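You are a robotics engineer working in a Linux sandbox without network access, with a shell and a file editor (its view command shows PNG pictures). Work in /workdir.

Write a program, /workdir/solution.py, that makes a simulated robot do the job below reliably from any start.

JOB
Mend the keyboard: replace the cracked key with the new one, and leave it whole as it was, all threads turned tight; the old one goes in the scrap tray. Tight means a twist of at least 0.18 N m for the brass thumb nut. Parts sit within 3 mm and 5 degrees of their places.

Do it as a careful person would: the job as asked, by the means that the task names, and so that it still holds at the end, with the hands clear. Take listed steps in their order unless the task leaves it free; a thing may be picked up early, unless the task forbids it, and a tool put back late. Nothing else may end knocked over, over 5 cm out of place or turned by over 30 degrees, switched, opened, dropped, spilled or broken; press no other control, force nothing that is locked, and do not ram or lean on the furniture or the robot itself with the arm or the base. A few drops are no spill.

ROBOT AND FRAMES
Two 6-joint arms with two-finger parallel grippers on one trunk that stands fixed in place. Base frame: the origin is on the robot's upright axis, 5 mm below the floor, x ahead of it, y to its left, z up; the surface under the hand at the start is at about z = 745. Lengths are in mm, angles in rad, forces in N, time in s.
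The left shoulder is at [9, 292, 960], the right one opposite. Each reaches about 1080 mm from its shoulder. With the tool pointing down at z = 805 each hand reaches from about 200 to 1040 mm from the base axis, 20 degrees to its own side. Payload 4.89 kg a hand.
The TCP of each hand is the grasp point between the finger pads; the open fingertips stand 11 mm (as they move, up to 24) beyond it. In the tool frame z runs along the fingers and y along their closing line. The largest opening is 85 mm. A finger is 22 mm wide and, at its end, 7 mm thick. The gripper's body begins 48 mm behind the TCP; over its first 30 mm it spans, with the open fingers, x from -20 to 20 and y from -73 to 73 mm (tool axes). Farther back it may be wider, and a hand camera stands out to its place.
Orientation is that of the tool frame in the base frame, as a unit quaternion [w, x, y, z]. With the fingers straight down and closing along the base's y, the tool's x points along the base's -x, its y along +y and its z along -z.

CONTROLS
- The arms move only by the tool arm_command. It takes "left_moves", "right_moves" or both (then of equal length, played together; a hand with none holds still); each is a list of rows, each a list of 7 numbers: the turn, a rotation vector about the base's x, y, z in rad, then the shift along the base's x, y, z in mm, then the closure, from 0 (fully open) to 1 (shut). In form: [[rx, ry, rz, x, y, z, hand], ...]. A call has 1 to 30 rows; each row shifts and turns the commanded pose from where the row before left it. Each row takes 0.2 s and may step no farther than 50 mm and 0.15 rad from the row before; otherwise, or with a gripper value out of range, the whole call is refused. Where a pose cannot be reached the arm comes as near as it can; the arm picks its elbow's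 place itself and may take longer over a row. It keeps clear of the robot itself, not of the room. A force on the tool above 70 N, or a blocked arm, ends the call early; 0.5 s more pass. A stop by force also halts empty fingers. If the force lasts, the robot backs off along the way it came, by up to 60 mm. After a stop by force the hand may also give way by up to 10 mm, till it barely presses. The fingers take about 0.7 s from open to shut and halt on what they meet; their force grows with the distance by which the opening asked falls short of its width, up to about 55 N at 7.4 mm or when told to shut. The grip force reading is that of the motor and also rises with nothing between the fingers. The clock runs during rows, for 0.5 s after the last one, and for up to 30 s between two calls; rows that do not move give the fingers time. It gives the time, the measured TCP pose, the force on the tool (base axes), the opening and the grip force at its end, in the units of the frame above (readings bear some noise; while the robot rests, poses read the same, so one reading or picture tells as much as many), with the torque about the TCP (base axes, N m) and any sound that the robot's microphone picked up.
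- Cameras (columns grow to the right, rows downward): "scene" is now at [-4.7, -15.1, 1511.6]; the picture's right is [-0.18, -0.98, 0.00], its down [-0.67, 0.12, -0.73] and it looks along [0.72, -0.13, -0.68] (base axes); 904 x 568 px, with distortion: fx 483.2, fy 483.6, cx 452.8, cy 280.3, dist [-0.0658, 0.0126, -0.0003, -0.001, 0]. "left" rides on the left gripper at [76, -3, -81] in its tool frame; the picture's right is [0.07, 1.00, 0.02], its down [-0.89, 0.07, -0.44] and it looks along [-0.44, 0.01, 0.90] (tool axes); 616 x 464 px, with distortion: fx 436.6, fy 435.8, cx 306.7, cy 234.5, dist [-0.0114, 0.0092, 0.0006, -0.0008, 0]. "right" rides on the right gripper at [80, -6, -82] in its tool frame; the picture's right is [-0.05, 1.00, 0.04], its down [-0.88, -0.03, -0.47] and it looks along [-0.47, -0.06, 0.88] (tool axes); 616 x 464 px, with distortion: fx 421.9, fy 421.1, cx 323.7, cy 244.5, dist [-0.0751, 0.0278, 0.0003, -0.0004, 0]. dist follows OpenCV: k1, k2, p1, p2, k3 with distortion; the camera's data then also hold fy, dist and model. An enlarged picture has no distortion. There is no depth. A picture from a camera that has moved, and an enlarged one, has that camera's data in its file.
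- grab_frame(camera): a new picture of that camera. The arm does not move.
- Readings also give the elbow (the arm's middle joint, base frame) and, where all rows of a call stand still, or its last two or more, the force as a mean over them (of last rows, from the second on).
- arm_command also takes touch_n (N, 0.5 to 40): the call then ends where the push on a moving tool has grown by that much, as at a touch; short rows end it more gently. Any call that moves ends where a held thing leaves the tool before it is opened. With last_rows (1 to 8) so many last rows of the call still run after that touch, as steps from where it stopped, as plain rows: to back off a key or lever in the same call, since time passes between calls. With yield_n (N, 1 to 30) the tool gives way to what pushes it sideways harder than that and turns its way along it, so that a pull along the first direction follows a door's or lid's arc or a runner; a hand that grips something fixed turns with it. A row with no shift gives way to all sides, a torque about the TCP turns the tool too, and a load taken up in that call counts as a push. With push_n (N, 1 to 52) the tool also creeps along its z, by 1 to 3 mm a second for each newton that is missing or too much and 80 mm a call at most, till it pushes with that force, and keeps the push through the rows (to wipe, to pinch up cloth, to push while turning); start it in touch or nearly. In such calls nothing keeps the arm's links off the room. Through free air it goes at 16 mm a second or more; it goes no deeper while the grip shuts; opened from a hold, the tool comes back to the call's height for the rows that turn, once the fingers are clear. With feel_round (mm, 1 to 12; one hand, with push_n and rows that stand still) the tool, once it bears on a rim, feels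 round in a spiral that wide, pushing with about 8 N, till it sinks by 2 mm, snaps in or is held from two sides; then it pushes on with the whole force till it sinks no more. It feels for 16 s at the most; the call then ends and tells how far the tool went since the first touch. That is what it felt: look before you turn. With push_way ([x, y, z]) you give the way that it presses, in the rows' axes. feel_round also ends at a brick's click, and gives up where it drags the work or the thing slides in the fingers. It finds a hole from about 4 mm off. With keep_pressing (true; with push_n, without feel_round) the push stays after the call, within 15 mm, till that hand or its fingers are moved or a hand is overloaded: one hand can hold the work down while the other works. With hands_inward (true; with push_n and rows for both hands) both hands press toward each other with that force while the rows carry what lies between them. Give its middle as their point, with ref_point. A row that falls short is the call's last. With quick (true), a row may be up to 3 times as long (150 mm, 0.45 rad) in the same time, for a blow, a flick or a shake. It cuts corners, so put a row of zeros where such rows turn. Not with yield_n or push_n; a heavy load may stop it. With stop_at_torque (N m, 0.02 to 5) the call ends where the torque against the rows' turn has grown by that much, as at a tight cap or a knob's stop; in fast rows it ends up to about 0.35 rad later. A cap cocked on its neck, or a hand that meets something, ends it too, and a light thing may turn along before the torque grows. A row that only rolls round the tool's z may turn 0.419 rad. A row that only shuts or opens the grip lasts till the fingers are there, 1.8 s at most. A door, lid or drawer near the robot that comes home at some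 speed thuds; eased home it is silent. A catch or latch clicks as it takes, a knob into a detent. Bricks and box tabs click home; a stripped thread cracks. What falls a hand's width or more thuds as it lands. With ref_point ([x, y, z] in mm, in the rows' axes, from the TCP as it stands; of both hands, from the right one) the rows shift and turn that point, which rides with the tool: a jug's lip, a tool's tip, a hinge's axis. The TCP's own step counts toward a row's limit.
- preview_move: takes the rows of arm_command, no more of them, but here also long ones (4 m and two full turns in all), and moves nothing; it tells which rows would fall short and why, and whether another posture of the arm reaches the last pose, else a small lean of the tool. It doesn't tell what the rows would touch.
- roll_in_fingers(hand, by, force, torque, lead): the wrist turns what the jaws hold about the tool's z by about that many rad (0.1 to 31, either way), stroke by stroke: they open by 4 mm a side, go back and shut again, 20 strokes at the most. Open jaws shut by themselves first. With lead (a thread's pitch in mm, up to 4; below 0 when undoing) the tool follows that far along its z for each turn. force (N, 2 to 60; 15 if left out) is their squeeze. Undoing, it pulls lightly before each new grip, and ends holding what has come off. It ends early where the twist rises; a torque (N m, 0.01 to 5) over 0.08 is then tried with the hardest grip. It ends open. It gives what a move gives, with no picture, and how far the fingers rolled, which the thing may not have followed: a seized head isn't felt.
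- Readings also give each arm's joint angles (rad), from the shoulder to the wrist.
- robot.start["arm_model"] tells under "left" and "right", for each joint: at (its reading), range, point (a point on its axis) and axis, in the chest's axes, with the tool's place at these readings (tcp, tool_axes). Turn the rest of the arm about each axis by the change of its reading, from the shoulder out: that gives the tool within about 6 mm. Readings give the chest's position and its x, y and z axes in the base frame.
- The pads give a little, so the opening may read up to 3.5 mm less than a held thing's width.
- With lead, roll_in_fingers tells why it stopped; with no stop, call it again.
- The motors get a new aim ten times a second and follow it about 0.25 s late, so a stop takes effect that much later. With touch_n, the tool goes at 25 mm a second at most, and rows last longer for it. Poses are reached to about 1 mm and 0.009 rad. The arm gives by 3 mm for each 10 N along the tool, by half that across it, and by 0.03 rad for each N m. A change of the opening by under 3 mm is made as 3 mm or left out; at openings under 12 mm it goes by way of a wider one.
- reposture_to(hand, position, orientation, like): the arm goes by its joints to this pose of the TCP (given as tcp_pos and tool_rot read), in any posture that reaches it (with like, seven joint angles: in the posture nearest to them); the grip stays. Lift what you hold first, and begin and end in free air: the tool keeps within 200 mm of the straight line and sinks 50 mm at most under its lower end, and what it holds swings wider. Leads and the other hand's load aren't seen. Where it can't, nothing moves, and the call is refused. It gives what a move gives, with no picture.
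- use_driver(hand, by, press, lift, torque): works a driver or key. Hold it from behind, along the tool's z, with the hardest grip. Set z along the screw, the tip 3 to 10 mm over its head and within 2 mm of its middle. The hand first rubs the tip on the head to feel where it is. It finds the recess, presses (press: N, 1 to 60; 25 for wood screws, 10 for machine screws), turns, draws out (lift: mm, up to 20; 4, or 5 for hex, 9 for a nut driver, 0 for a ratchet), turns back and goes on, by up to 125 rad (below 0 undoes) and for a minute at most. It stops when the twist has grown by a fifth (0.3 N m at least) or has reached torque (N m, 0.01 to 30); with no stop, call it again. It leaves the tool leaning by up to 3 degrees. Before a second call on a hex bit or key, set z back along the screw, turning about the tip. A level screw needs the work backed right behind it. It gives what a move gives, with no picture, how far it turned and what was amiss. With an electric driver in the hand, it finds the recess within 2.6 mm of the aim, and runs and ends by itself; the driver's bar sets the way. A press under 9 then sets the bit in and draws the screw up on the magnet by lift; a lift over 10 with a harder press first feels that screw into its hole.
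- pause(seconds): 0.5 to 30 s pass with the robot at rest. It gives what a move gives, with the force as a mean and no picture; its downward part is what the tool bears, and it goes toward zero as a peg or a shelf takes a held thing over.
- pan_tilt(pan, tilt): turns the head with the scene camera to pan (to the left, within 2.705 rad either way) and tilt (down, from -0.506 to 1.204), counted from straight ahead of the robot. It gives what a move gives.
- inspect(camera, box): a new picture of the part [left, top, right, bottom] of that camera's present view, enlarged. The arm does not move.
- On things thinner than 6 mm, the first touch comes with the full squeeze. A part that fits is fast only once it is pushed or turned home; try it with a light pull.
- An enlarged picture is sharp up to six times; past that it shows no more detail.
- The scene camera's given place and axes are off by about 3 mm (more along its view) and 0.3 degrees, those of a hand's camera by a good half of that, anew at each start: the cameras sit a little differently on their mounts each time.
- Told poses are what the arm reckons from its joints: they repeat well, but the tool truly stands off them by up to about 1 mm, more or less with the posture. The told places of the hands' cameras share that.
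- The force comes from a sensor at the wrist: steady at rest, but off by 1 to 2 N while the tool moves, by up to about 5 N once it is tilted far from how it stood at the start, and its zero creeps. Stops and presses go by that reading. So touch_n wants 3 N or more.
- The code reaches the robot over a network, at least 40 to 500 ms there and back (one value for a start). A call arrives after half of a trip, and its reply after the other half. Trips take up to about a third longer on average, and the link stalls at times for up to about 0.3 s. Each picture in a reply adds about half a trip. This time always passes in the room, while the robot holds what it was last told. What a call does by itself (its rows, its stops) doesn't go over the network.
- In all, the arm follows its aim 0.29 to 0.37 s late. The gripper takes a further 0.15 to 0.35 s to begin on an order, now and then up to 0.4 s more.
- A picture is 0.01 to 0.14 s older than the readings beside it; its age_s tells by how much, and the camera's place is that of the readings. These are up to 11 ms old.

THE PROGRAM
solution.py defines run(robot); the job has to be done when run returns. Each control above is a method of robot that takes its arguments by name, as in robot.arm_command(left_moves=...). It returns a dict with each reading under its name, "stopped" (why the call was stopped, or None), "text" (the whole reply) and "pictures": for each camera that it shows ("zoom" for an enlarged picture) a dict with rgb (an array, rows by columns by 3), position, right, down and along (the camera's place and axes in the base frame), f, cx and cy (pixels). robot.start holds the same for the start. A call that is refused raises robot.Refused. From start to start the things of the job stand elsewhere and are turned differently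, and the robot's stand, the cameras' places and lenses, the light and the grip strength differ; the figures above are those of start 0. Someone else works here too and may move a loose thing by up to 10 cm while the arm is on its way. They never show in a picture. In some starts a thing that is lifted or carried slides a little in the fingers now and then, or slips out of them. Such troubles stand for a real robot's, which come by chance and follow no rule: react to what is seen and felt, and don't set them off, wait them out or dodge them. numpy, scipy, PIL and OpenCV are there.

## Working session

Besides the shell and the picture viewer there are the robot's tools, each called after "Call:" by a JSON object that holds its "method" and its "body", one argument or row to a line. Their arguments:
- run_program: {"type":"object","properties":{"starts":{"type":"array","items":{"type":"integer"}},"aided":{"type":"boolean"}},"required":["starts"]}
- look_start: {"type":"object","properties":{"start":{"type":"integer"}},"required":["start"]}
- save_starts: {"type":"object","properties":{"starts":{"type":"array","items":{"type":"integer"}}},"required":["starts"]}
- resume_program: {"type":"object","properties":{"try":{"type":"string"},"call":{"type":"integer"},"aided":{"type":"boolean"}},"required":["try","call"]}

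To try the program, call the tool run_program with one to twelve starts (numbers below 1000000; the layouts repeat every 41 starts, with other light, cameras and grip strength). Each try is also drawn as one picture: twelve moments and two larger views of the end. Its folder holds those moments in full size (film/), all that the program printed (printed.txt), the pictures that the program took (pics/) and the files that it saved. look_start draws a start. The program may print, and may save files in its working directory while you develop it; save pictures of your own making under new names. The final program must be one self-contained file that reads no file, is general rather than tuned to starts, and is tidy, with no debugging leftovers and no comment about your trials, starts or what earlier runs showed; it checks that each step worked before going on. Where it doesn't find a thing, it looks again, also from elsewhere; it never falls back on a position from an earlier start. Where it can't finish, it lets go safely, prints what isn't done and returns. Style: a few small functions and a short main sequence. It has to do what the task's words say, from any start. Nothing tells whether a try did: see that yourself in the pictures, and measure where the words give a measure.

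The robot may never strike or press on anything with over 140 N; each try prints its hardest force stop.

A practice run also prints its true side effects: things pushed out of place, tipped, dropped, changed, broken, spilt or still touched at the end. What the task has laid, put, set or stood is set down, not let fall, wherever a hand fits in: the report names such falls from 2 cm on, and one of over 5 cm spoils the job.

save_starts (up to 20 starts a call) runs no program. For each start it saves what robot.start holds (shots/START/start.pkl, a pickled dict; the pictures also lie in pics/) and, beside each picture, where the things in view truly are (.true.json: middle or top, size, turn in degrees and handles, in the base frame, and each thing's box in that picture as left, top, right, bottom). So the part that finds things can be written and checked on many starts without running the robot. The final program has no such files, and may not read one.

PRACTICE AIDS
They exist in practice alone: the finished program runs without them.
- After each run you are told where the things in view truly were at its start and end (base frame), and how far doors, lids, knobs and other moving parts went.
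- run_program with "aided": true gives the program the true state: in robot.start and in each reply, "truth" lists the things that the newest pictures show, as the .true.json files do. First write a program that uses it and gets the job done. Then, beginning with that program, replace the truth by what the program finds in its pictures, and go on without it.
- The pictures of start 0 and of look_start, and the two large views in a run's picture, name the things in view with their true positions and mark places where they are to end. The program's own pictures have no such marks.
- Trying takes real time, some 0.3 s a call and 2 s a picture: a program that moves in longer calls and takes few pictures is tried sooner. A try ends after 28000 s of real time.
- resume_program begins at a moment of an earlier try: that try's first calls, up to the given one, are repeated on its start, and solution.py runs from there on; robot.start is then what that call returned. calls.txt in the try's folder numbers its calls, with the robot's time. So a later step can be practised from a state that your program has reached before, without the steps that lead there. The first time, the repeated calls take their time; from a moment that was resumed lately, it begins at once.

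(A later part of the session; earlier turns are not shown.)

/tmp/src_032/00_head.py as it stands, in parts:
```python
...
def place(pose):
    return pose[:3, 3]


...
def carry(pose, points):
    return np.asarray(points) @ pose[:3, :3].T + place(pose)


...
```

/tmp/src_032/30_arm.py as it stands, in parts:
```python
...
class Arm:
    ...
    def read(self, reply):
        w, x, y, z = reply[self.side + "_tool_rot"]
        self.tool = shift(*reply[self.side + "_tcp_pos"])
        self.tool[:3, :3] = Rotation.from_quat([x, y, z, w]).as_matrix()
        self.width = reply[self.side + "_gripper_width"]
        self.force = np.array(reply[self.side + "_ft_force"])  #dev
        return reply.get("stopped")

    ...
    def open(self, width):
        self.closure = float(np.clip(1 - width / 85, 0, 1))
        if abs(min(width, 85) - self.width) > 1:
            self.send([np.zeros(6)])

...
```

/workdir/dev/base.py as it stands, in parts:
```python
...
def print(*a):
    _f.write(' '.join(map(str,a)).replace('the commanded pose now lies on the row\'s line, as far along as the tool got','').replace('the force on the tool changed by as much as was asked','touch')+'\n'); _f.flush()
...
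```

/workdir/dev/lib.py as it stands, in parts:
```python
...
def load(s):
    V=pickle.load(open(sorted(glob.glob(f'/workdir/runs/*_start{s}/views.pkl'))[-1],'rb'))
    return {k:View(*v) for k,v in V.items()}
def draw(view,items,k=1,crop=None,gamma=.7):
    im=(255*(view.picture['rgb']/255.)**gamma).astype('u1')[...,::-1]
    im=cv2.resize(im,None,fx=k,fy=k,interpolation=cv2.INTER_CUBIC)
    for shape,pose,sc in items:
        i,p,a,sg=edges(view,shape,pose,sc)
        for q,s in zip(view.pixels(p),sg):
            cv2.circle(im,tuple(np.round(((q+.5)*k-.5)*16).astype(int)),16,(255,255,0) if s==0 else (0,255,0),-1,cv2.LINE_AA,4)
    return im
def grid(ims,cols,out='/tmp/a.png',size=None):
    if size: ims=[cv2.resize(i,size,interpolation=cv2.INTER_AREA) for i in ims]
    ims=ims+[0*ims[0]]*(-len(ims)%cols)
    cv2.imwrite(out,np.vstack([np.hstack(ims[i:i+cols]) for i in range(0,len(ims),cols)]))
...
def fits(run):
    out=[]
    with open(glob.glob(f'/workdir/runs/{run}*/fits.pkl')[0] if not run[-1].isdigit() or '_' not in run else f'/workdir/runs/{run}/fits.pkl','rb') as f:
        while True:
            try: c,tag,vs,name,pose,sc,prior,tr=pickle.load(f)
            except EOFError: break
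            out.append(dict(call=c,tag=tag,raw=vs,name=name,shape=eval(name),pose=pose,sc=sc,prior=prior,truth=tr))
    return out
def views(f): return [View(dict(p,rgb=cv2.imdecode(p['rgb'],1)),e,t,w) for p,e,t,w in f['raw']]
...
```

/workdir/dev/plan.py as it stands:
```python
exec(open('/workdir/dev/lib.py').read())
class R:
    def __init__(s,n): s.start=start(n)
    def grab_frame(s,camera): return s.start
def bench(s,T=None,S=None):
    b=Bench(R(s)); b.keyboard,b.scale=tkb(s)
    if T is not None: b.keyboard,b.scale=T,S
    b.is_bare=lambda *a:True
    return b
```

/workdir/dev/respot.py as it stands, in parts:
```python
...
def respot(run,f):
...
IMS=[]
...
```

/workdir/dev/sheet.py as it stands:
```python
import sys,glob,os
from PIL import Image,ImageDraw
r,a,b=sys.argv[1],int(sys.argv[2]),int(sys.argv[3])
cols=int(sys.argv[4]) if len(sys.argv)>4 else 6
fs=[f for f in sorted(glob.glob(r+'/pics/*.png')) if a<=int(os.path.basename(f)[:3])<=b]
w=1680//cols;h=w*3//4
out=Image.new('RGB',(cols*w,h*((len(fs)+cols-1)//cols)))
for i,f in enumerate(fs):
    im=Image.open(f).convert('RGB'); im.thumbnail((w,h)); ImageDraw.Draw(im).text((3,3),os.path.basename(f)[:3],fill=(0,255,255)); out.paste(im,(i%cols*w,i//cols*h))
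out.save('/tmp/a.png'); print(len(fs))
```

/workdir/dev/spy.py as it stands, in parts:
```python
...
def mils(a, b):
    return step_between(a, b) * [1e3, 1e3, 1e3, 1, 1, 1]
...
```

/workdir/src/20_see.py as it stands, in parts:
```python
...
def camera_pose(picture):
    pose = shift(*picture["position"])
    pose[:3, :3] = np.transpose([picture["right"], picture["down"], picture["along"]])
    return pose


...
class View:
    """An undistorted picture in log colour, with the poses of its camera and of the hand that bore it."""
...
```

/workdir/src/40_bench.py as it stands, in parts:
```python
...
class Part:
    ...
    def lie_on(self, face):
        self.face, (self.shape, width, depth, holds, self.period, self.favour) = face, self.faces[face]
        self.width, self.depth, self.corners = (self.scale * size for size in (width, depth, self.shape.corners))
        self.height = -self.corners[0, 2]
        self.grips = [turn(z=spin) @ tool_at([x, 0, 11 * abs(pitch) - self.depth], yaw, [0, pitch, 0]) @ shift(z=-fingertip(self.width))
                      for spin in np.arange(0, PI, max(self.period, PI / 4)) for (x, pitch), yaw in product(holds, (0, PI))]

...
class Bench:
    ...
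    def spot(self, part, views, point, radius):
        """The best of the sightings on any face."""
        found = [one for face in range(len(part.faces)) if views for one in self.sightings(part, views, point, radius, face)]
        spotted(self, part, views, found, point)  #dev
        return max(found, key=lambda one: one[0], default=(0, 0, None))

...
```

Call:
{"method": "run_program", "body": {
  "starts": [21],
  "aided": true
}}

```text
start 21: the program ran to its end; ended at 1385 s after 260 calls; force stops 0; side effects: none; picture: runs/034_start21/film.png
truly, at the start (base frame, mm): c piano key middle [595.0, 252.0, 792.0], turned -96.0 degrees; c sharp piano key middle [619.0, 240.0, 793.0], turned -96.0 degrees; new key middle [552.0, 0.0, 775.0], turned 106.0 degrees; d sharp piano key middle [616.0, 213.0, 793.0], turned -96.0 degrees; e piano key middle [590.0, 207.0, 792.0], turned -96.0 degrees; f piano key middle [587.0, 184.0, 792.0], turned -96.0 degrees; f sharp piano key middle [611.0, 173.0, 793.0], turned -96.0 degrees; g piano key middle [585.0, 162.0, 792.0], turned -96.0 degrees; g sharp piano key middle [608.0, 147.0, 793.0], turned -96.0 degrees; a piano key middle [582.0, 139.0, 792.0], turned -96.0 degrees; a sharp piano key middle [605.0, 122.0, 793.0], turned -96.0 degrees; b piano key middle [580.0, 116.0, 792.0], turned -96.0 degrees; key stop rail middle [660.0, 176.0, 807.0], turned -96.0 degrees; name board middle [570.0, 186.0, 823.0], turned -96.0 degrees; brass thumb nut middle [671.0, 272.0, 819.0], turned -96.0 degrees; brass thumb nut middle [649.0, 80.0, 819.0], turned -96.0 degrees
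truly, at the end (base frame, mm): c piano key middle [595.0, 251.0, 792.0], turned -97.0 degrees; c sharp piano key middle [619.0, 240.0, 793.0], turned -96.0 degrees; new key middle [593.0, 229.0, 792.0], turned -97.0 degrees; d sharp piano key middle [616.0, 213.0, 793.0], turned -97.0 degrees; e piano key middle [590.0, 207.0, 792.0], turned -96.0 degrees; f piano key middle [587.0, 184.0, 792.0], turned -96.0 degrees; f sharp piano key middle [611.0, 173.0, 793.0], turned -96.0 degrees; g piano key middle [585.0, 162.0, 792.0], turned -96.0 degrees; g sharp piano key middle [608.0, 147.0, 793.0], turned -96.0 degrees; a piano key middle [582.0, 139.0, 792.0], turned -96.0 degrees; a sharp piano key middle [605.0, 122.0, 793.0], turned -96.0 degrees; b piano key middle [580.0, 116.0, 792.0], turned -96.0 degrees; key stop rail middle [659.0, 175.0, 807.0], turned -96.0 degrees; name board middle [569.0, 186.0, 823.0], turned -96.0 degrees; brass thumb nut middle [671.0, 272.0, 819.0], turned -159.0 degrees; brass thumb nut middle [649.0, 80.0, 819.0], turned -173.0 degrees
The keyboard is mended.
```

```bash
cd /workdir && grep -E 'TROUBLE|tray|cracked|spotted|STOP|SOUND|calibrate' runs/034_start21/log.txt | cut -c1-190; echo; grep -h 'tray' runs/0{19,22,28,29}_*/log.txt | cut -c1-170 | head -90
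```

```text
  20    48 calibrate left 6 [659.8 176.  807.9] -1.681 0.976 0.563 [ 0.5  1.8  0.6  1.3 -0.2  1. ]
  33    87 calibrate right 6 [659.2 175.4 806.4] -1.683 0.976 0.622 [-0.3  0.   0.1  2.4  2.6  0.3]
 102   668 spotted scrap tray 1 face 0 [346.6 -72.  -32.3] -1.487 0.63 no truth
 102   668 spotted scrap tray 1 face 0 [-253.1 -183.5  -31.1] -3.137 0.28 no truth
 108   682 spotted scrap tray 3 face 0 [343.8 -72.5 -35.9] 1.655 0.50 no truth
 108   682 == bring cracked key left lean [ 0.  0. -0.] to [335.2 -63.4 -28. ]
 113   693 confirm 2 cracked key 0.510 moved [ 0.   0.  -4.1  0.4 -0.4 -0.8] no truth
 115   701 grip cracked key 12.500 12.498
 119   710 confirm 2 scrap tray 0.660 moved [-0.  -0.  -0.1  3.3 -0.1  0.5] no truth
 125   724 confirm 2 cracked key 0.320 moved [-21.5  -0.6   5.   -7.7   0.9  16.2] no truth
 127   724 confirm 2 scrap tray 0.660 moved [-0.   0.  -0.  -0.3  0.3  0.5] no truth
 127   724 == bring cracked key right lean [ 0.  0. -0.] to [350.8 -59.2 -27.3]
 132   737 confirm 2 cracked key 0.330 moved [ 0.   0.  -0.2 -0.6 -0.3  1.6] no truth
 136   748 grip cracked key 0.000 12.498
 136   748 !! TROUBLE the fingers missed the cracked key
 145   768 spotted cracked key 3 face 0 [334.5 -62.1 -26.8] 1.657 0.44 0.18 0.33 no truth
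 148   777 spotted new key 1 face 0 [191.7 -90.9 -26. ] -1.177 0.30 0.20 0.29 ERR [-4.8  3.3 -7.7] tilt 0
 148   777 spotted new key 1 face 1 [-278.8 -144.4  -38.7] -3.140 0.13 0.23 0.21 ERR [456.1  61.6 -12. ] tilt 0
 154   795 spotted new key 3 face 0 [190.6 -96.9 -18.8] -1.181 0.57 0.26 0.19 ERR [ 0.2  0.1 -0.5] tilt 0

  94   617 spotted scrap tray 1 [346.  -55.5 -35.7] -1.525 0.667 no truth
  94   617 spotted scrap tray 1 [-260.2  100.2  -33.4] 3.055 0.185 no truth
 100   633 spotted scrap tray 3 [344.5 -52.9 -36.1] -1.523 0.505 no truth
 112   661 confirm scrap tray 0.480 moved [-0.  -0.  -3.1  0.1  1.1  0.2] no truth
 120   675 confirm scrap tray 0.470 moved [-0.  -0.  -0.1  0.2  0.3  0.1] no truth
 105   615 spotted scrap tray 1 [341.8 -54.  -31.1] 1.301 0.508 no truth
 105   615 spotted scrap tray 1 [-257.3    4.2  -31.5] -0.007 0.487 no truth
 111   631 spotted scrap tray 3 [342.3 -54.4 -33.3] -1.834 0.581 no truth
 125   663 confirm scrap tray 0.460 moved [-0.  -0.  -6.3  2.7 -1.6 -0.1] no truth
 133   677 confirm scrap tray 0.700 moved [ 0.   0.  -0.1 -0.4  1.4  0.1] no truth
 100   644 spotted scrap tray 1 [348.9 -74.3 -35.1] -1.347 0.633 no truth
 100   644 spotted scrap tray 1 [-239.1    8.   -33.5] 3.141 0.431 no truth
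 106   658 spotted scrap tray 3 [350.6 -77.7 -35. ] -1.346 0.719 no truth
 132   722 confirm scrap tray 0.530 moved [ 0.  -0.   1.9 -1.6 -0.4 -0.6] no truth
 140   736 confirm scrap tray 0.580 moved [ 0.  -0.   0.9  0.8  0.2 -0.4] no truth
 163   876 spotted scrap tray 1 [349.2 -76.6 -36.6] -1.540 0.593 no truth
 163   876 spotted scrap tray 1 [-306.5   10.2  -34.4] 3.139 0.310 no truth
 169   889 spotted scrap tray 3 [350.1 -73.5 -36.8] -1.540 0.704 no truth
 209   981 confirm scrap tray 0.480 moved [-0.  -0.  -5.1 -1.1 -0.3 -0. ] no truth
 217   994 confirm scrap tray 0.510 moved [ 0.  -0.  -0.3  0.   0.1 -0.1] no truth
 102   652 spotted scrap tray 1 [336.9 -51.1 -36.3] 1.608 0.571 no truth
 102   652 spotted scrap tray 1 [-232.6   22.2  -34.6] 0.070 0.290 no truth
 108   668 spotted scrap tray 3 [336.8 -50.2 -37.9] -1.538 0.656 no truth
 120   697 confirm scrap tray 0.570 moved [-0.  -0.   2.6  2.4 -0.4 -0.3] no truth
 128   711 confirm scrap tray 0.560 moved [ 0.   0.   0.4  1.3 -0.3 -0.4] no truth
 104   590 spotted scrap tray 1 [336.7 -50.3 -32.9] -1.726 0.368 no truth
 104   590 spotted scrap tray 1 [-202.8    3.9  -31.8] -0.003 0.397 no truth
 111   607 spotted scrap tray 3 [-285.8  -30.4  -34.6] -0.007 0.168 no truth
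 118   625 spotted scrap tray 3 [338.  -48.1 -35.4] -1.728 0.512 no truth
 143   687 confirm scrap tray 0.540 moved [ 0.  -0.   1.4  3.5 -0.   0. ] no truth
 151   701 confirm scrap tray 0.420 moved [-0.   0.   0.1  1.8  0.1 -0.1] no truth
 110   572 spotted scrap tray 1 [308.4 -61.2 -32.4] -1.838 0.612 no truth
 110   572 spotted scrap tray 1 [-250.1 -100.3  -30.8] -3.135 0.389 no truth
 117   590 spotted scrap tray 3 [308.2 -58.  -32.3] -1.839 0.491 no truth
 127   612 confirm scrap tray 0.420 moved [-0.   0.   1.4 -0.   0.9  0.3] no truth
 135   626 confirm scrap tray 0.420 moved [-0.   0.   0.2 -0.3  0.1  0.4] no truth
 117   813 spotted scrap tray 1 [351.2 -59.8 -36.5] -1.520 0.659 no truth
 117   813 spotted scrap tray 1 [-481.7   58.2  -34.7] -0.004 0.381 no truth
 123   826 spotted scrap tray 3 [351.6 -60.5 -37.8] -1.517 0.787 no truth
 151   890 confirm scrap tray 0.450 moved [-0.   0.  -6.5 -0.3  0.1  0.6] no truth
 159   902 confirm scrap tray 0.400 moved [ 0.   0.   3.8 -0.8  0.1  1. ] no truth
  99   629 spotted scrap tray 1 [ 197.8 -130.9  -32. ] -1.569 0.615 no truth
  99   629 spotted scrap tray 1 [-251.5 -149.   -30.3] -3.139 0.354 no truth
 105   644 spotted scrap tray 3 [189.3 -94.  -28.1] 1.539 0.316 no truth
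 113   666 spotted scrap tray 3 [-267.5 -137.4  -23.8] -3.134 0.258 no truth
 120   686 spotted scrap tray 3 [274.4 -75.1 -31.7] -1.603 0.267 no truth
 126   704 spotted scrap tray 3 [189.2 -98.8 -25.8] 1.570 0.282 no truth
 133   723 spotted scrap tray 3 [347.  -64.3 -33.9] -1.828 0.734 no truth
 145   752 confirm scrap tray 0.430 moved [-0.  -0.  11.3  0.2 -0.5 -0. ] no truth
 153   766 confirm scrap tray 0.500 moved [ 0.   0.  -8.1 -0.8 -0.7 -0.1] no truth
 101   623 spotted scrap tray 1 [326.2 -85.8 -31.5] -1.391 0.632 no truth
 101   623 spotted scrap tray 1 [-258.6 -108.1  -32.5] -0.021 0.349 no truth
 107   638 spotted scrap tray 3 [326.3 -83.5 -34.3] -1.395 0.594 no truth
 118   664 confirm scrap tray 0.440 moved [ 0.   0.   4.5  0.5 -0.2  0.2] no truth
 126   678 confirm scrap tray 0.430 moved [-0.   0.  -1.4 -0.1  0.1  0.3] no truth
 102   646 spotted scrap tray 1 [319.1 -84.7 -32.2] 1.312 0.664 no truth
 102   646 spotted scrap tray 1 [-269.9    9.7  -30.4] -3.111 0.380 no truth
 108   660 spotted scrap tray 3 [319.8 -83.4 -31.2] 1.312 0.734 no truth
 122   692 confirm scrap tray 0.520 moved [-0.  -0.   0.6 -0.8 -0.1 -0.5] no truth
 130   706 confirm scrap tray 0.610 moved [-0.  -0.  -0.5  0.9  0.1 -0.3] no truth
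 104   560 spotted scrap tray 1 [337.9 -20.1 -31. ] 1.823 0.527 no truth
 104   560 spotted scrap tray 1 [-81.5  88.3 -31.8] 3.026 0.342 no truth
 110   573 spotted scrap tray 3 [339.  -13.5 -33.7] 1.827 0.775 no truth
 122   599 confirm scrap tray 0.520 moved [-0.  -0.  -4.8 -2.1  0.3  0.1] no truth
 130   611 confirm scrap tray 0.590 moved [-0.   0.   0.5  0.3 -0.  -0.1] no truth
 107   673 spotted scrap tray 1 [349.1 -76.8 -36.5] 1.601 0.594 no truth
 107   673 spotted scrap tray 1 [-306.6   -5.1  -34.8] 3.141 0.396 no truth
 113   686 spotted scrap tray 3 [350.6 -74.1 -36.9] 1.599 0.682 no truth
 124   709 confirm scrap tray 0.470 moved [-0.   0.  -1.1  0.3  0.4 -0.4] no truth
 132   721 confirm scrap tray 0.500 moved [-0.  -0.   0.1 -0.   0.  -0.1] no truth
  97   567 spotted scrap tray 1 [345.4 -52.9 -34.4] 1.418 0.646 no truth
  97   567 spotted scrap tray 1 [-291.6  -98.9  -32.8] -0.018 0.366 no truth
 103   580 spotted scrap tray 3 [345.5 -49.9 -35.2] -1.716 0.806 no truth
 114   603 confirm scrap tray 0.440 moved [ 0.  -0.   4.3  0.1 -0.7  0.1] no truth
 122   615 confirm scrap tray 0.430 moved [-0.  -0.   1.1  0.   0.1 -0.2] no truth
 104   556 spotted scrap tray 1 [332.8 -54.4 -30.9] -1.403 0.709 no truth
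 104   556 spotted scrap tray 1 [-122.9  -43.2  -30.1] -1.558 0.353 no truth
 110   571 spotted scrap tray 3 [333.2 -51.6 -35.1] -1.403 0.800 no truth
 122   596 confirm scrap tray 0.460 moved [ 0.  -0.   1.1  0.  -0.1  0.6] no truth
 130   609 confirm scrap tray 0.440 moved [-0.  -0.   6.9  0.5  0.5  0.5] no truth
 102   670 spotted scrap tray 1 [335.6 -57.3 -33.4] 1.350 0.600 no truth
 102   670 spotted scrap tray 1 [-250.5  -94.9  -30.8] 0.001 0.385 no truth
 108   684 spotted scrap tray 3 [335.  -52.9 -31.3] 1.352 0.538 no truth
 121   714 confirm scrap tray 0.360 moved [ 0.  -0.  -0.7 -1.8 -1.5 -0. ] no truth
 129   728 confirm scrap tray 0.480 moved [ 0.  -0.  -0.1  0.8 -0.1  0. ] no truth
 118   596 spotted scrap tray 1 face 0 [314.9 -69.1 -35.3] -1.519 0.68 no truth
 118   596 spotted scrap tray 1 face 0 [-134.6  -63.4  -31.8] 1.566 0.35 no truth
 124   609 spotted scrap tray 3 face 0 [312.7 -69.3 -36. ] -1.519 0.62 no truth
 135   636 confirm scrap tray 0.370 moved [-0.   0.   1.4 -1.4  2.4 -0.3] no truth
 143   648 confirm scrap tray 0.450 moved [ 0.   0.  -1.3 -1.4  0.2  0. ] no truth
```

```bash
cd /workdir && python3 dev/sheet.py runs/033_start21 127 173 5; cat runs/033_start21/pics/130_zoom.json; cat dev/lib.py | head -50; cat dev/pick.py
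```

```text
18
{"position": [557.7, -42.5, 1079.5], "right": [0.9918, -0.1196, -0.0449], "down": [-0.0922, -0.9137, 0.3957], "along": [-0.0884, -0.3883, -0.9173], "f": 470.3, "cx": 292.8, "cy": 231.4, "age_s": 0.084}import sys,glob,pickle,time,json
sys.path.insert(0,'/workdir/dev')
import vis
for f in sorted(glob.glob('/workdir/src/*.py')): exec(compile(open(f).read(),f,'exec'))
exec(open("/workdir/dev/spy.py").read())
np.set_printoptions(suppress=True,precision=2,linewidth=200)
def tkb(s):
    o,y,sc=vis.true_frame(s); return shift(*o)@turn(z=y),sc
def load(s):
    V=pickle.load(open(sorted(glob.glob(f'/workdir/runs/*_start{s}/views.pkl'))[-1],'rb'))
    return {k:View(*v) for k,v in V.items()}
def draw(view,items,k=1,crop=None,gamma=.7):
    im=(255*(view.picture['rgb']/255.)**gamma).astype('u1')[...,::-1]
    im=cv2.resize(im,None,fx=k,fy=k,interpolation=cv2.INTER_CUBIC)
    for shape,pose,sc in items:
        i,p,a,sg=edges(view,shape,pose,sc)
        for q,s in zip(view.pixels(p),sg):
            cv2.circle(im,tuple(np.round(((q+.5)*k-.5)*16).astype(int)),16,(255,255,0) if s==0 else (0,255,0),-1,cv2.LINE_AA,4)
    return im
def grid(ims,cols,out='/tmp/a.png',size=None):
    if size: ims=[cv2.resize(i,size,interpolation=cv2.INTER_AREA) for i in ims]
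    ims=ims+[0*ims[0]]*(-len(ims)%cols)
    cv2.imwrite(out,np.vstack([np.hstack(ims[i:i+cols]) for i in range(0,len(ims),cols)]))
def edge_report(shape,cases,minn=20,skip=lambda k:False):
    """per edge: outward offset and z offset"""
    lab=[]
    j=0
    for k,(o,z0,z1,t) in enumerate(shape.prisms):
        for e in range(len(o)):
            for zz in (z0,z1):
                d=unit(o[(e+1)%len(o)]-o[e])
                while j<len(shape.points) and shape.points[j,2]==zz and np.allclose(shape.tangents[j,:2],d):
                    lab.append((k,e if len(o)==4 else -1,zz)); j+=1
    A={}
    for v,pose,sc in cases:
        idx,px,n,g,w=match(v,shape,pose,sc,2.0)
        P=shape.points[idx];out=np.cross(shape.tangents[idx],UP)
        f=lambda Q:((v.pixels(carry(pose,sc*Q))-px)*n).sum(1)
        r=f(P);J=np.c_[f(P+out)-r,f(P+UP)-r,f(P+[1,0,0])-r,f(P+[0,1,0])-r]
        for i,a,b,c in zip(idx,J,r,w): A.setdefault(lab[i],[]).append([*a,b,c])
    res={}
    for k in sorted(A):
        M=np.array(A[k])
        if len(M)<minn or skip(k): continue
        J=M[:,:4] if k[1]<0 else M[:,:2]; x=np.zeros(J.shape[1])
        for wd in (3,2,1,1,.6,.6,.6):
            w=M[:,5]/(1+((M[:,4]+J@x)/wd)**2)**2; x=-np.linalg.solve((J.T*w)@J+.1*np.eye(len(x)),(J.T*w)@M[:,4])
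        o=shape.prisms[k[0]][0]
        if k[1]<0: c=o.mean(0); s=f'r{norm(o[0]-c)+x[0]:.2f} c({c[0]+x[2]:.2f},{c[1]+x[3]:.2f})'
        else: s=['y0','x1','y1','x0'][k[1]]+'=%.1f'%[o[0,1]-x[0],o[1,0]+x[0],o[2,1]+x[0],o[0,0]-x[0]][k[1]]
# pick.py run:call[:tag] ...   overlays of chosen fits
exec(open('/workdir/dev/lib.py').read())
ims=[]
for a in sys.argv[1:]:
    run,call,*tag=a.split(':')
    for f in fits(run):
        if f['call']==int(call) and (f['tag'] in tag if tag else f['tag']!='seat'):
            for v in views(f):
                im=draw(v,[(f['shape'],f['pose'],f['sc'])]); cv2.putText(im,f"{run} {f['call']} {f['tag']}",(5,20),0,.7,(0,255,255),2); ims.append(im)
n=len(ims); cols=min(n,3) if n<=6 else 4 if n<=16 else 5
grid(ims,cols,size=(520,390) if n<=6 else (440,330) if n<=16 else (360,270))
```

View /tmp/a.png

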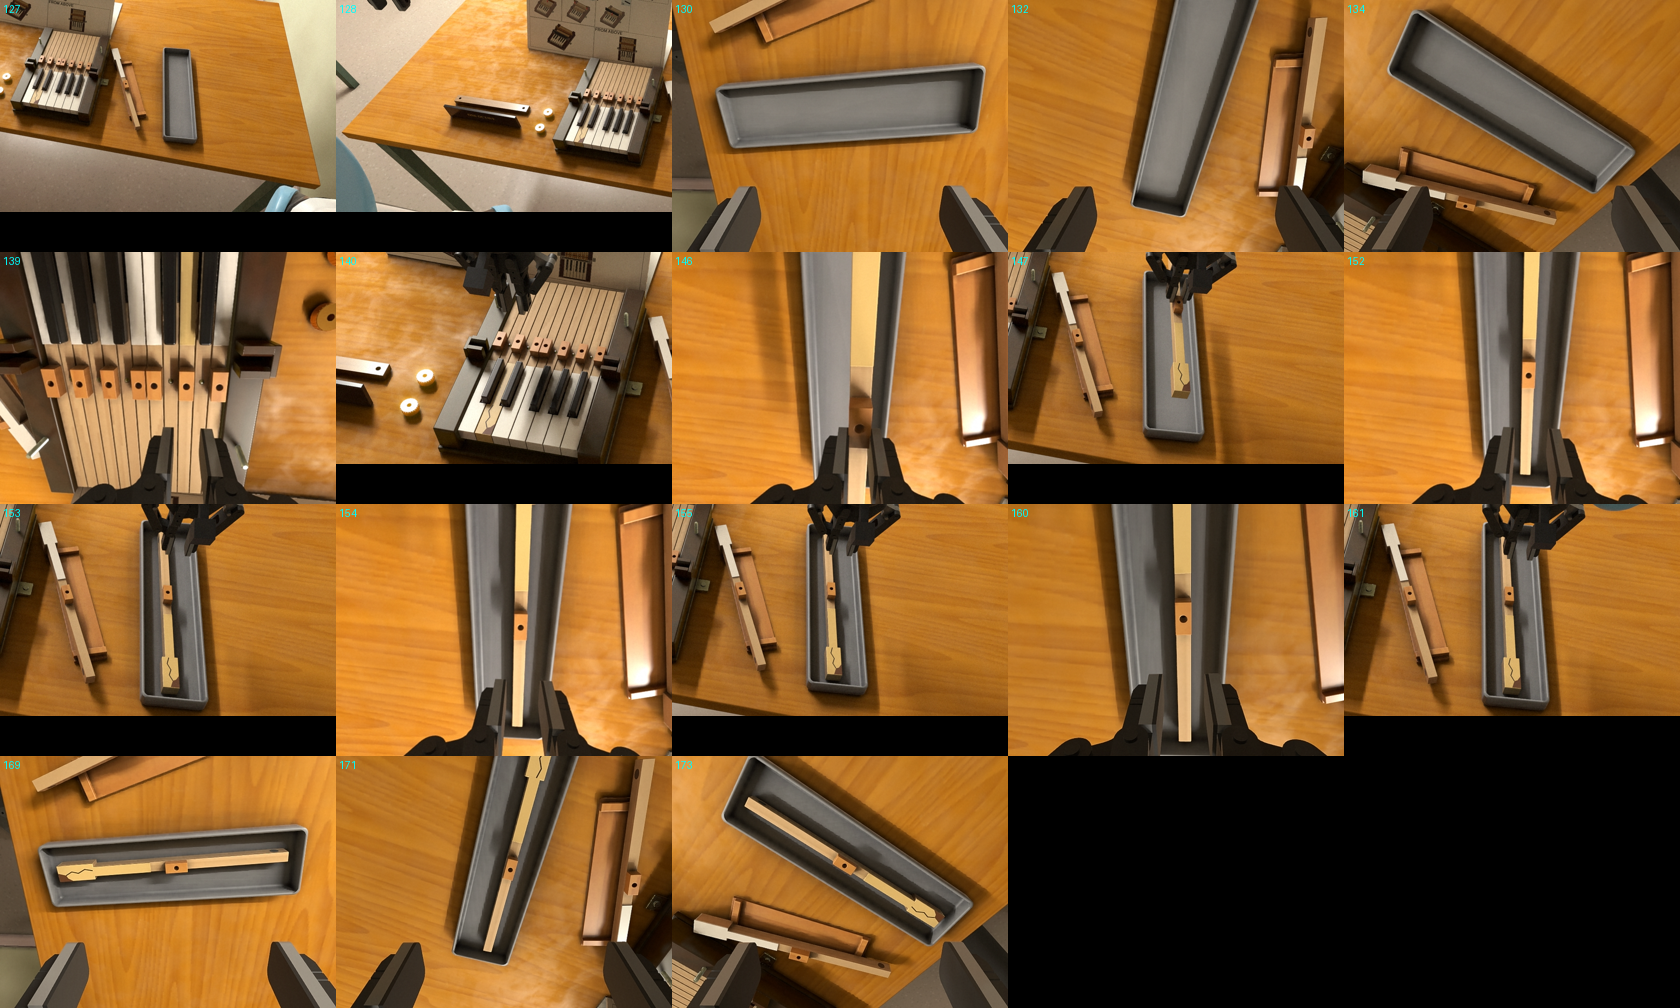

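```bash
cd /workdir && sed -n 50,90p dev/lib.py; cat > /tmp/t2.py <<'E'
exec(open('/workdir/dev/lib.py').read())
ims=[]
F=fits('034_start21')
for f in F:
    if f['call'] in (119,125) and f['tag']=='seat':
        print(f['call'],'seat',mils(f['prior'],f['pose']),[place(v.eye)-v.picture['position'] for v in views(f)])
    if f['call'] in (113,) and f['tag']=='seat':
        print(f['call'],'seat',mils(f['prior'],f['pose']),[place(v.eye)-v.picture['position'] for v in views(f)])
    if f['call']==125 and f['tag']=='conf':
        for p in f['prior'],f['pose']:
            for v in views(f): ims.append(draw(v,[(f['shape'],p,f['sc'])],k=2))
grid(ims,2,size=(840,600))
E
python3 /tmp/t2.py; grep -n -B3 -A3 'moved \[-21.5' runs/034_start21/log.txt | cut -c1-160
```

```text
        else: s=['y0','x1','y1','x0'][k[1]]+'=%.1f'%[o[0,1]-x[0],o[1,0]+x[0],o[2,1]+x[0],o[0,0]-x[0]][k[1]]
        res.setdefault(k[0],[]).append(f'{s} z{k[2]+x[1]:.1f} q{w.mean():.1f}')
    for k in res: print(k,' | '.join(res[k]))
def undist(p):
    K=np.array([[p['f'],0,p['cx']],[0,p['fy'],p['cy']],[0,0,1]]);K2=K.copy();K2[1,1]=K[0,0]
    return dict(p,rgb=cv2.undistort(p['rgb'],K,np.array(p['dist']),None,K2))
def start(s): return pickle.load(open(f'/workdir/shots/{s%41}/start.pkl','rb'))
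def fits(run):
    out=[]
    with open(glob.glob(f'/workdir/runs/{run}*/fits.pkl')[0] if not run[-1].isdigit() or '_' not in run else f'/workdir/runs/{run}/fits.pkl','rb') as f:
        while True:
            try: c,tag,vs,name,pose,sc,prior,tr=pickle.load(f)
            except EOFError: break
            out.append(dict(call=c,tag=tag,raw=vs,name=name,shape=eval(name),pose=pose,sc=sc,prior=prior,truth=tr))
    return out
def views(f): return [View(dict(p,rgb=cv2.imdecode(p['rgb'],1)),e,t,w) for p,e,t,w in f['raw']]
def orth(v,P,S,z,ra,rb,res=.1,grid=10):
    pic=dict(v.picture,position=place(v.eye),right=v.eye[:3,0],down=v.eye[:3,1],along=v.eye[:3,2])
    return vis.ortho(pic,carry(P,S*np.array([0,0,z])),S*P[:3,0],S*P[:3,1],ra,rb,res=res,grid=grid)
def zoom(v,shape,pose,sc,r=30,k=7,marks=True):
    x,y=v.pixels(carry(pose,sc*shape.corners.mean(0))).astype(int)
    p=dict(v.picture); p['rgb']=np.pad(p['rgb'],((r,r),(r,r),(0,0)))[y:y+2*r,x:x+2*r]; p['cx']-=x-r; p['cy']-=y-r
    return draw(View(p,v.eye,v.tool,v.width),[(shape,pose,sc)]*marks,k)
113 seat [ 0.    0.   -1.8   0.23 -0.46 -0.67] [array([ 0.35,  1.18, -1.12]), array([-6.88,  4.3 ,  8.5 ])]
119 seat [0. 0. 0. 0. 0. 0.] [array([ 0.24,  1.23, -1.1 ]), array([-6.19,  4.95,  9.09])]
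125 seat [0. 0. 0. 0. 0. 0.] [array([ 0.24,  1.23, -1.1 ]), array([-6.36,  4.91,  8.95])]
84- 120   713 travel left [ 577.7 -151.1  883.5] lift 0 miss [ 1.7  0.5  2.4 -0.2  0.6 -0.1] None
85- 121   719 lower 11.600 [-0.9  0.3  0. ] 12.500
86- 125   724 look [ 0.  0. -0. -0. -0.  0.] [-0.4 -0.6  0. ]
87: 125   724 confirm 2 cracked key 0.320 moved [-21.5  -0.6   5.   -7.7   0.9  16.2] no truth
88- 127   724 look [ 0.  0. -0.  0.  0.  0.] [-0.6 -0.9  0. ]
89- 127   724 confirm 2 scrap tray 0.660 moved [-0.   0.  -0.  -0.3  0.3  0.5] no truth
90- 127   724 == bring cracked key right lean [ 0.  0. -0.] to [350.8 -59.2 -27.3]
```

View /tmp/a.png

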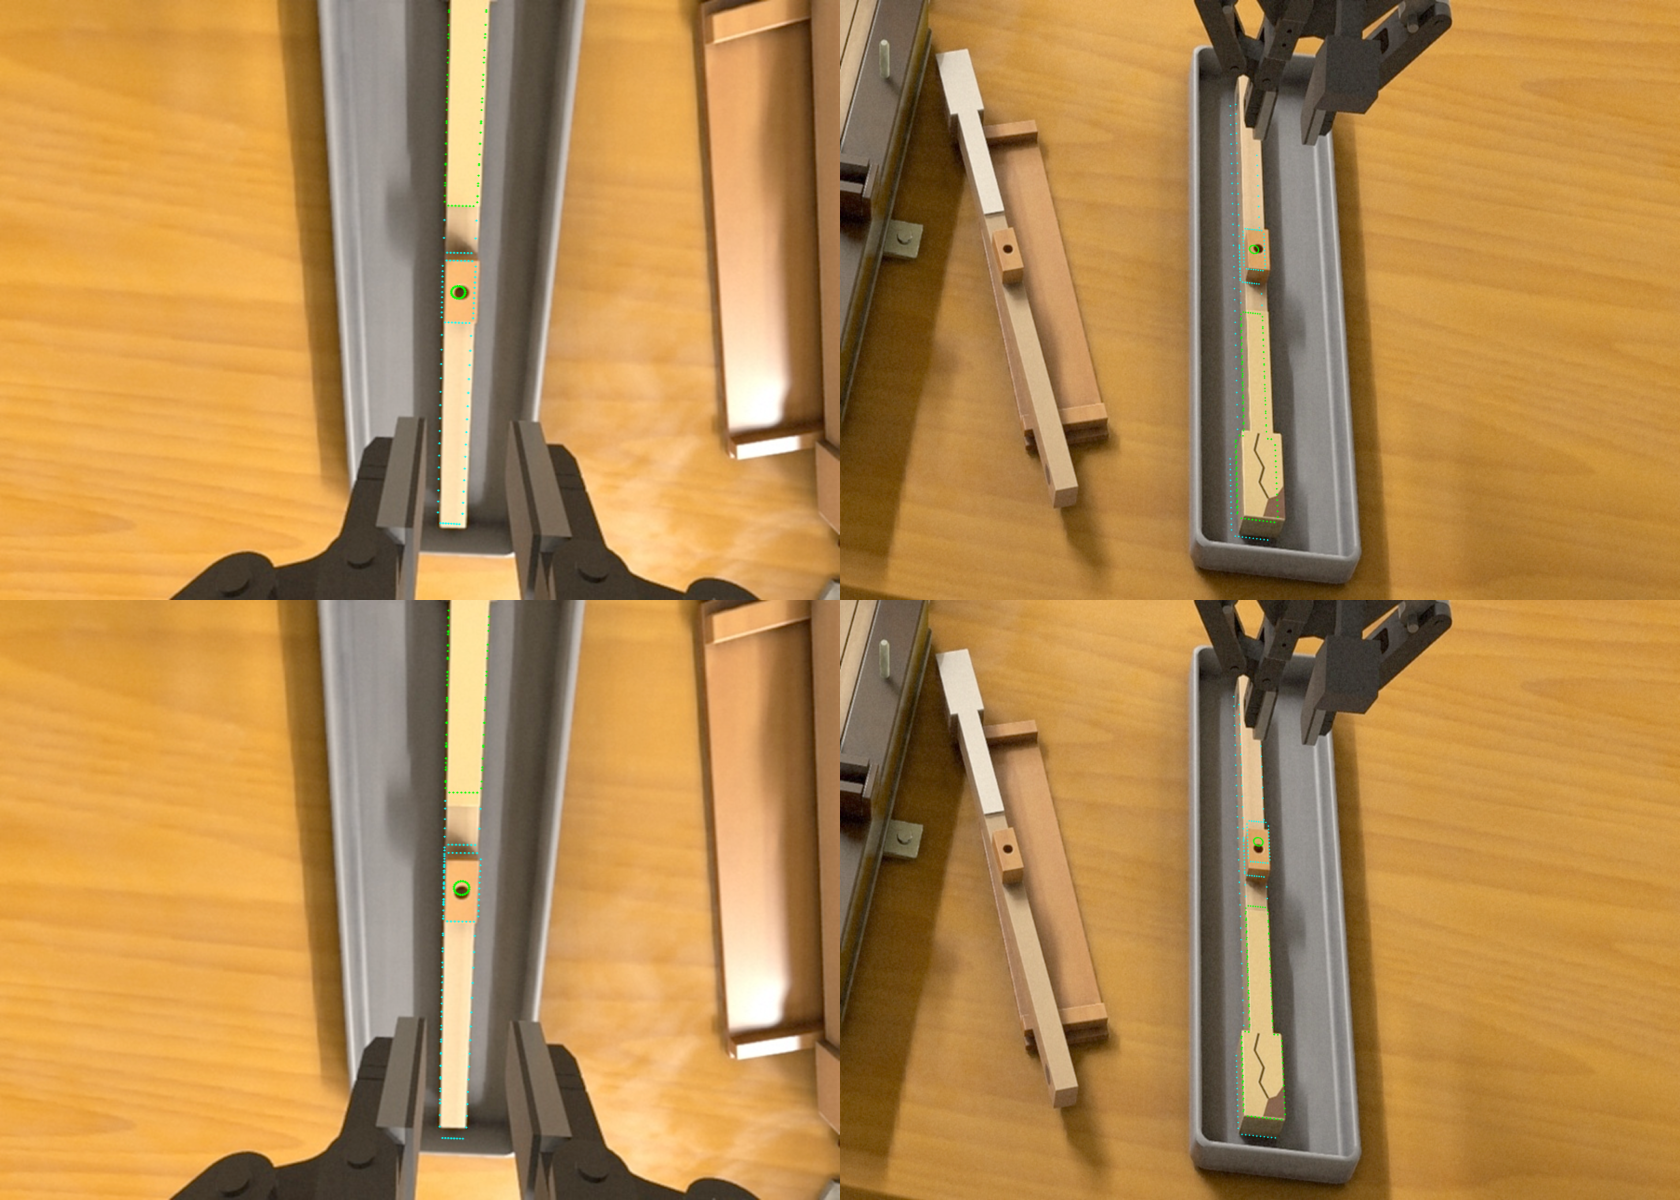

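```bash
cd /workdir && cat > /tmp/t3.py <<'E'
import sys
sys.argv=['x']
exec(open('/workdir/dev/respot.py').read().split("if __name__")[0])
run='034_start21'; F=fits(run)
f=[f for f in F if f['tag']=='spot' and f['call']==145][0]
b,part,vs,point=respot(run,f)
err=inv(camera_pose(vs[0].picture))@vs[0].eye
def pv(n,ref):
    p=json.load(open(f'/workdir/runs/033_start21/pics/{n:03d}_zoom.json')); p['rgb']=cv2.imread(f'/workdir/runs/033_start21/pics/{n:03d}_zoom.png')[...,::-1].copy()
    e=inv(camera_pose(ref.picture))@ref.eye
    return View(p,camera_pose(p)@e,camera_pose(p)@inv(camera_pose(ref.picture))@ref.tool,ref.width)
tray=b.parts[6]
print('tray034',place(inv(b.keyboard)@tray.pose),tray.pose[2,:3])
q,_,tp=b.spot(tray,[pv(n,vs[0]) for n in (130,132,134)],point,125); print(tp[2,:3])
for ns in (169,171,173),(197,199,201),(217,219,221),(247,249,251):
    q,face,pose=b.spot(part,[pv(n,vs[0]) for n in ns],point,125)
    part.lie_on(face); c=carry(inv(tp)@pose,part.corners); print('  ',c.min(0),c.max(0),c.mean(0),pose[2,:3])
grid(IMS[:15],3,size=(520,390))
E
python3 /tmp/t3.py
```

```text
Traceback (most recent call last):
  File "/tmp/t3.py", line 6, in <module>
    b,part,vs,point=respot(run,f)
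                    ~~~~~~^^^^^^^
  File "<string>", line 4, in respot
  File "<string>", line 6, in bench
  File "<string>", line 3, in __init__
  File "<string>", line 56, in start
FileNotFoundError: [Errno 2] No such file or directory: '/workdir/shots/21/start.pkl'
```

View /tmp/a.png

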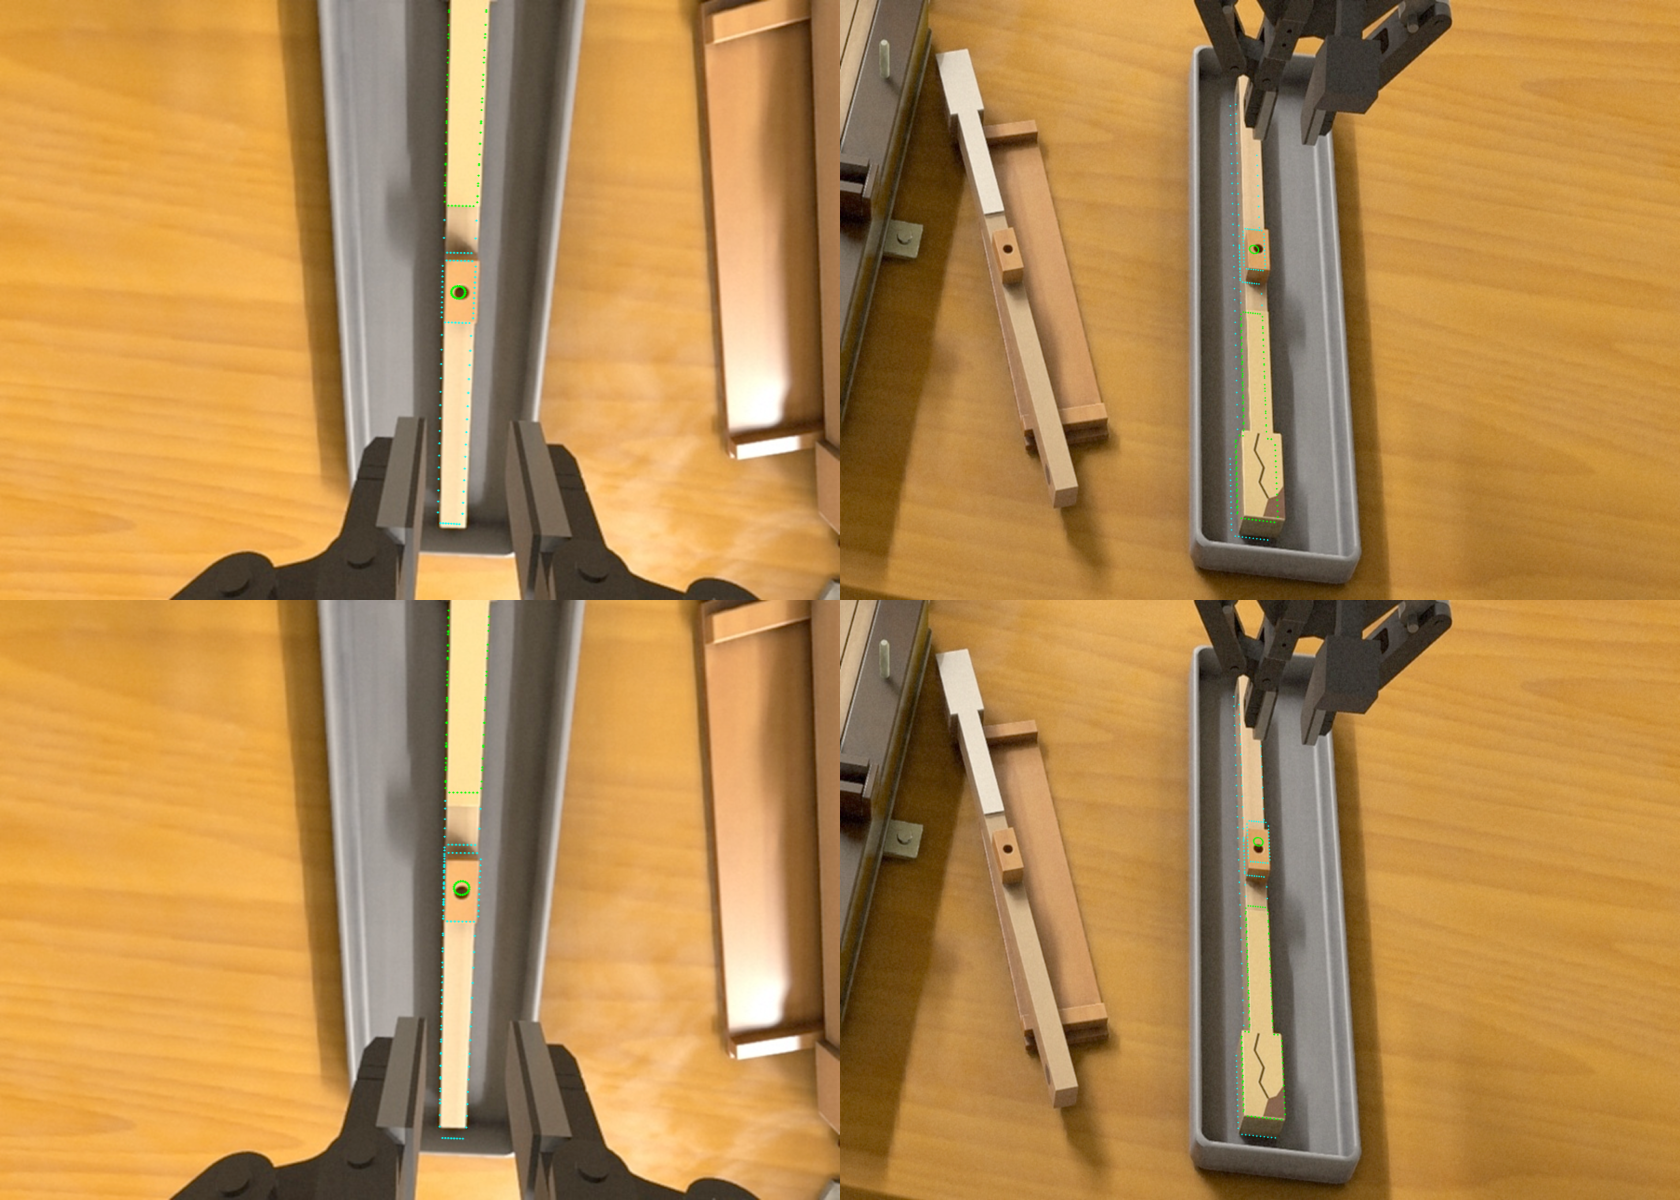

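```bash
cd /workdir && sed -i 's/s=int(run.split(.start.)\[1\]); b=bench(s);/s=int(run.split("start")[1]); b=bench(s if s%41<20 else 0);/' dev/respot.py && python3 /tmp/t3.py
```

```text
tray034 [343.46 -69.58 -34.96] [-0.    0.02  1.  ]
scrap tray face 0 [343. -70. -35.] 1.66 | 0.70 
[-0.01  0.01  1.  ]
cracked key face 0 [335. -63. -27.] -1.48 | 0.56 0.25 0.20 
   [-129.18   -4.75  -23.  ] [164.37  19.63  11.35] [17.6   7.44 -5.83] [-0.01  0.    1.  ]
cracked key face 0 [353. -78. -17.] 1.65 | 0.49 0.12 0.12 
   [-166.45  -20.1   -20.63] [127.9    3.14  30.07] [-19.27  -8.48   4.72] [-0.08 -0.01  1.  ]
cracked key face 0 [353. -83. -17.] 1.67 | 0.47 0.16 0.11 
   [-171.45  -22.49  -21.2 ] [123.2    4.71  30.13] [-24.13  -8.89   4.47] [-0.08 -0.    1.  ]
cracked key face 0 [351. -59. -26.] 1.66 | 0.48 0.21 0.26 
   [-146.11  -20.1   -20.86] [147.05   3.56   9.9 ] [ 0.47 -8.27 -5.48] [-0.01 -0.01  1.  ]
```

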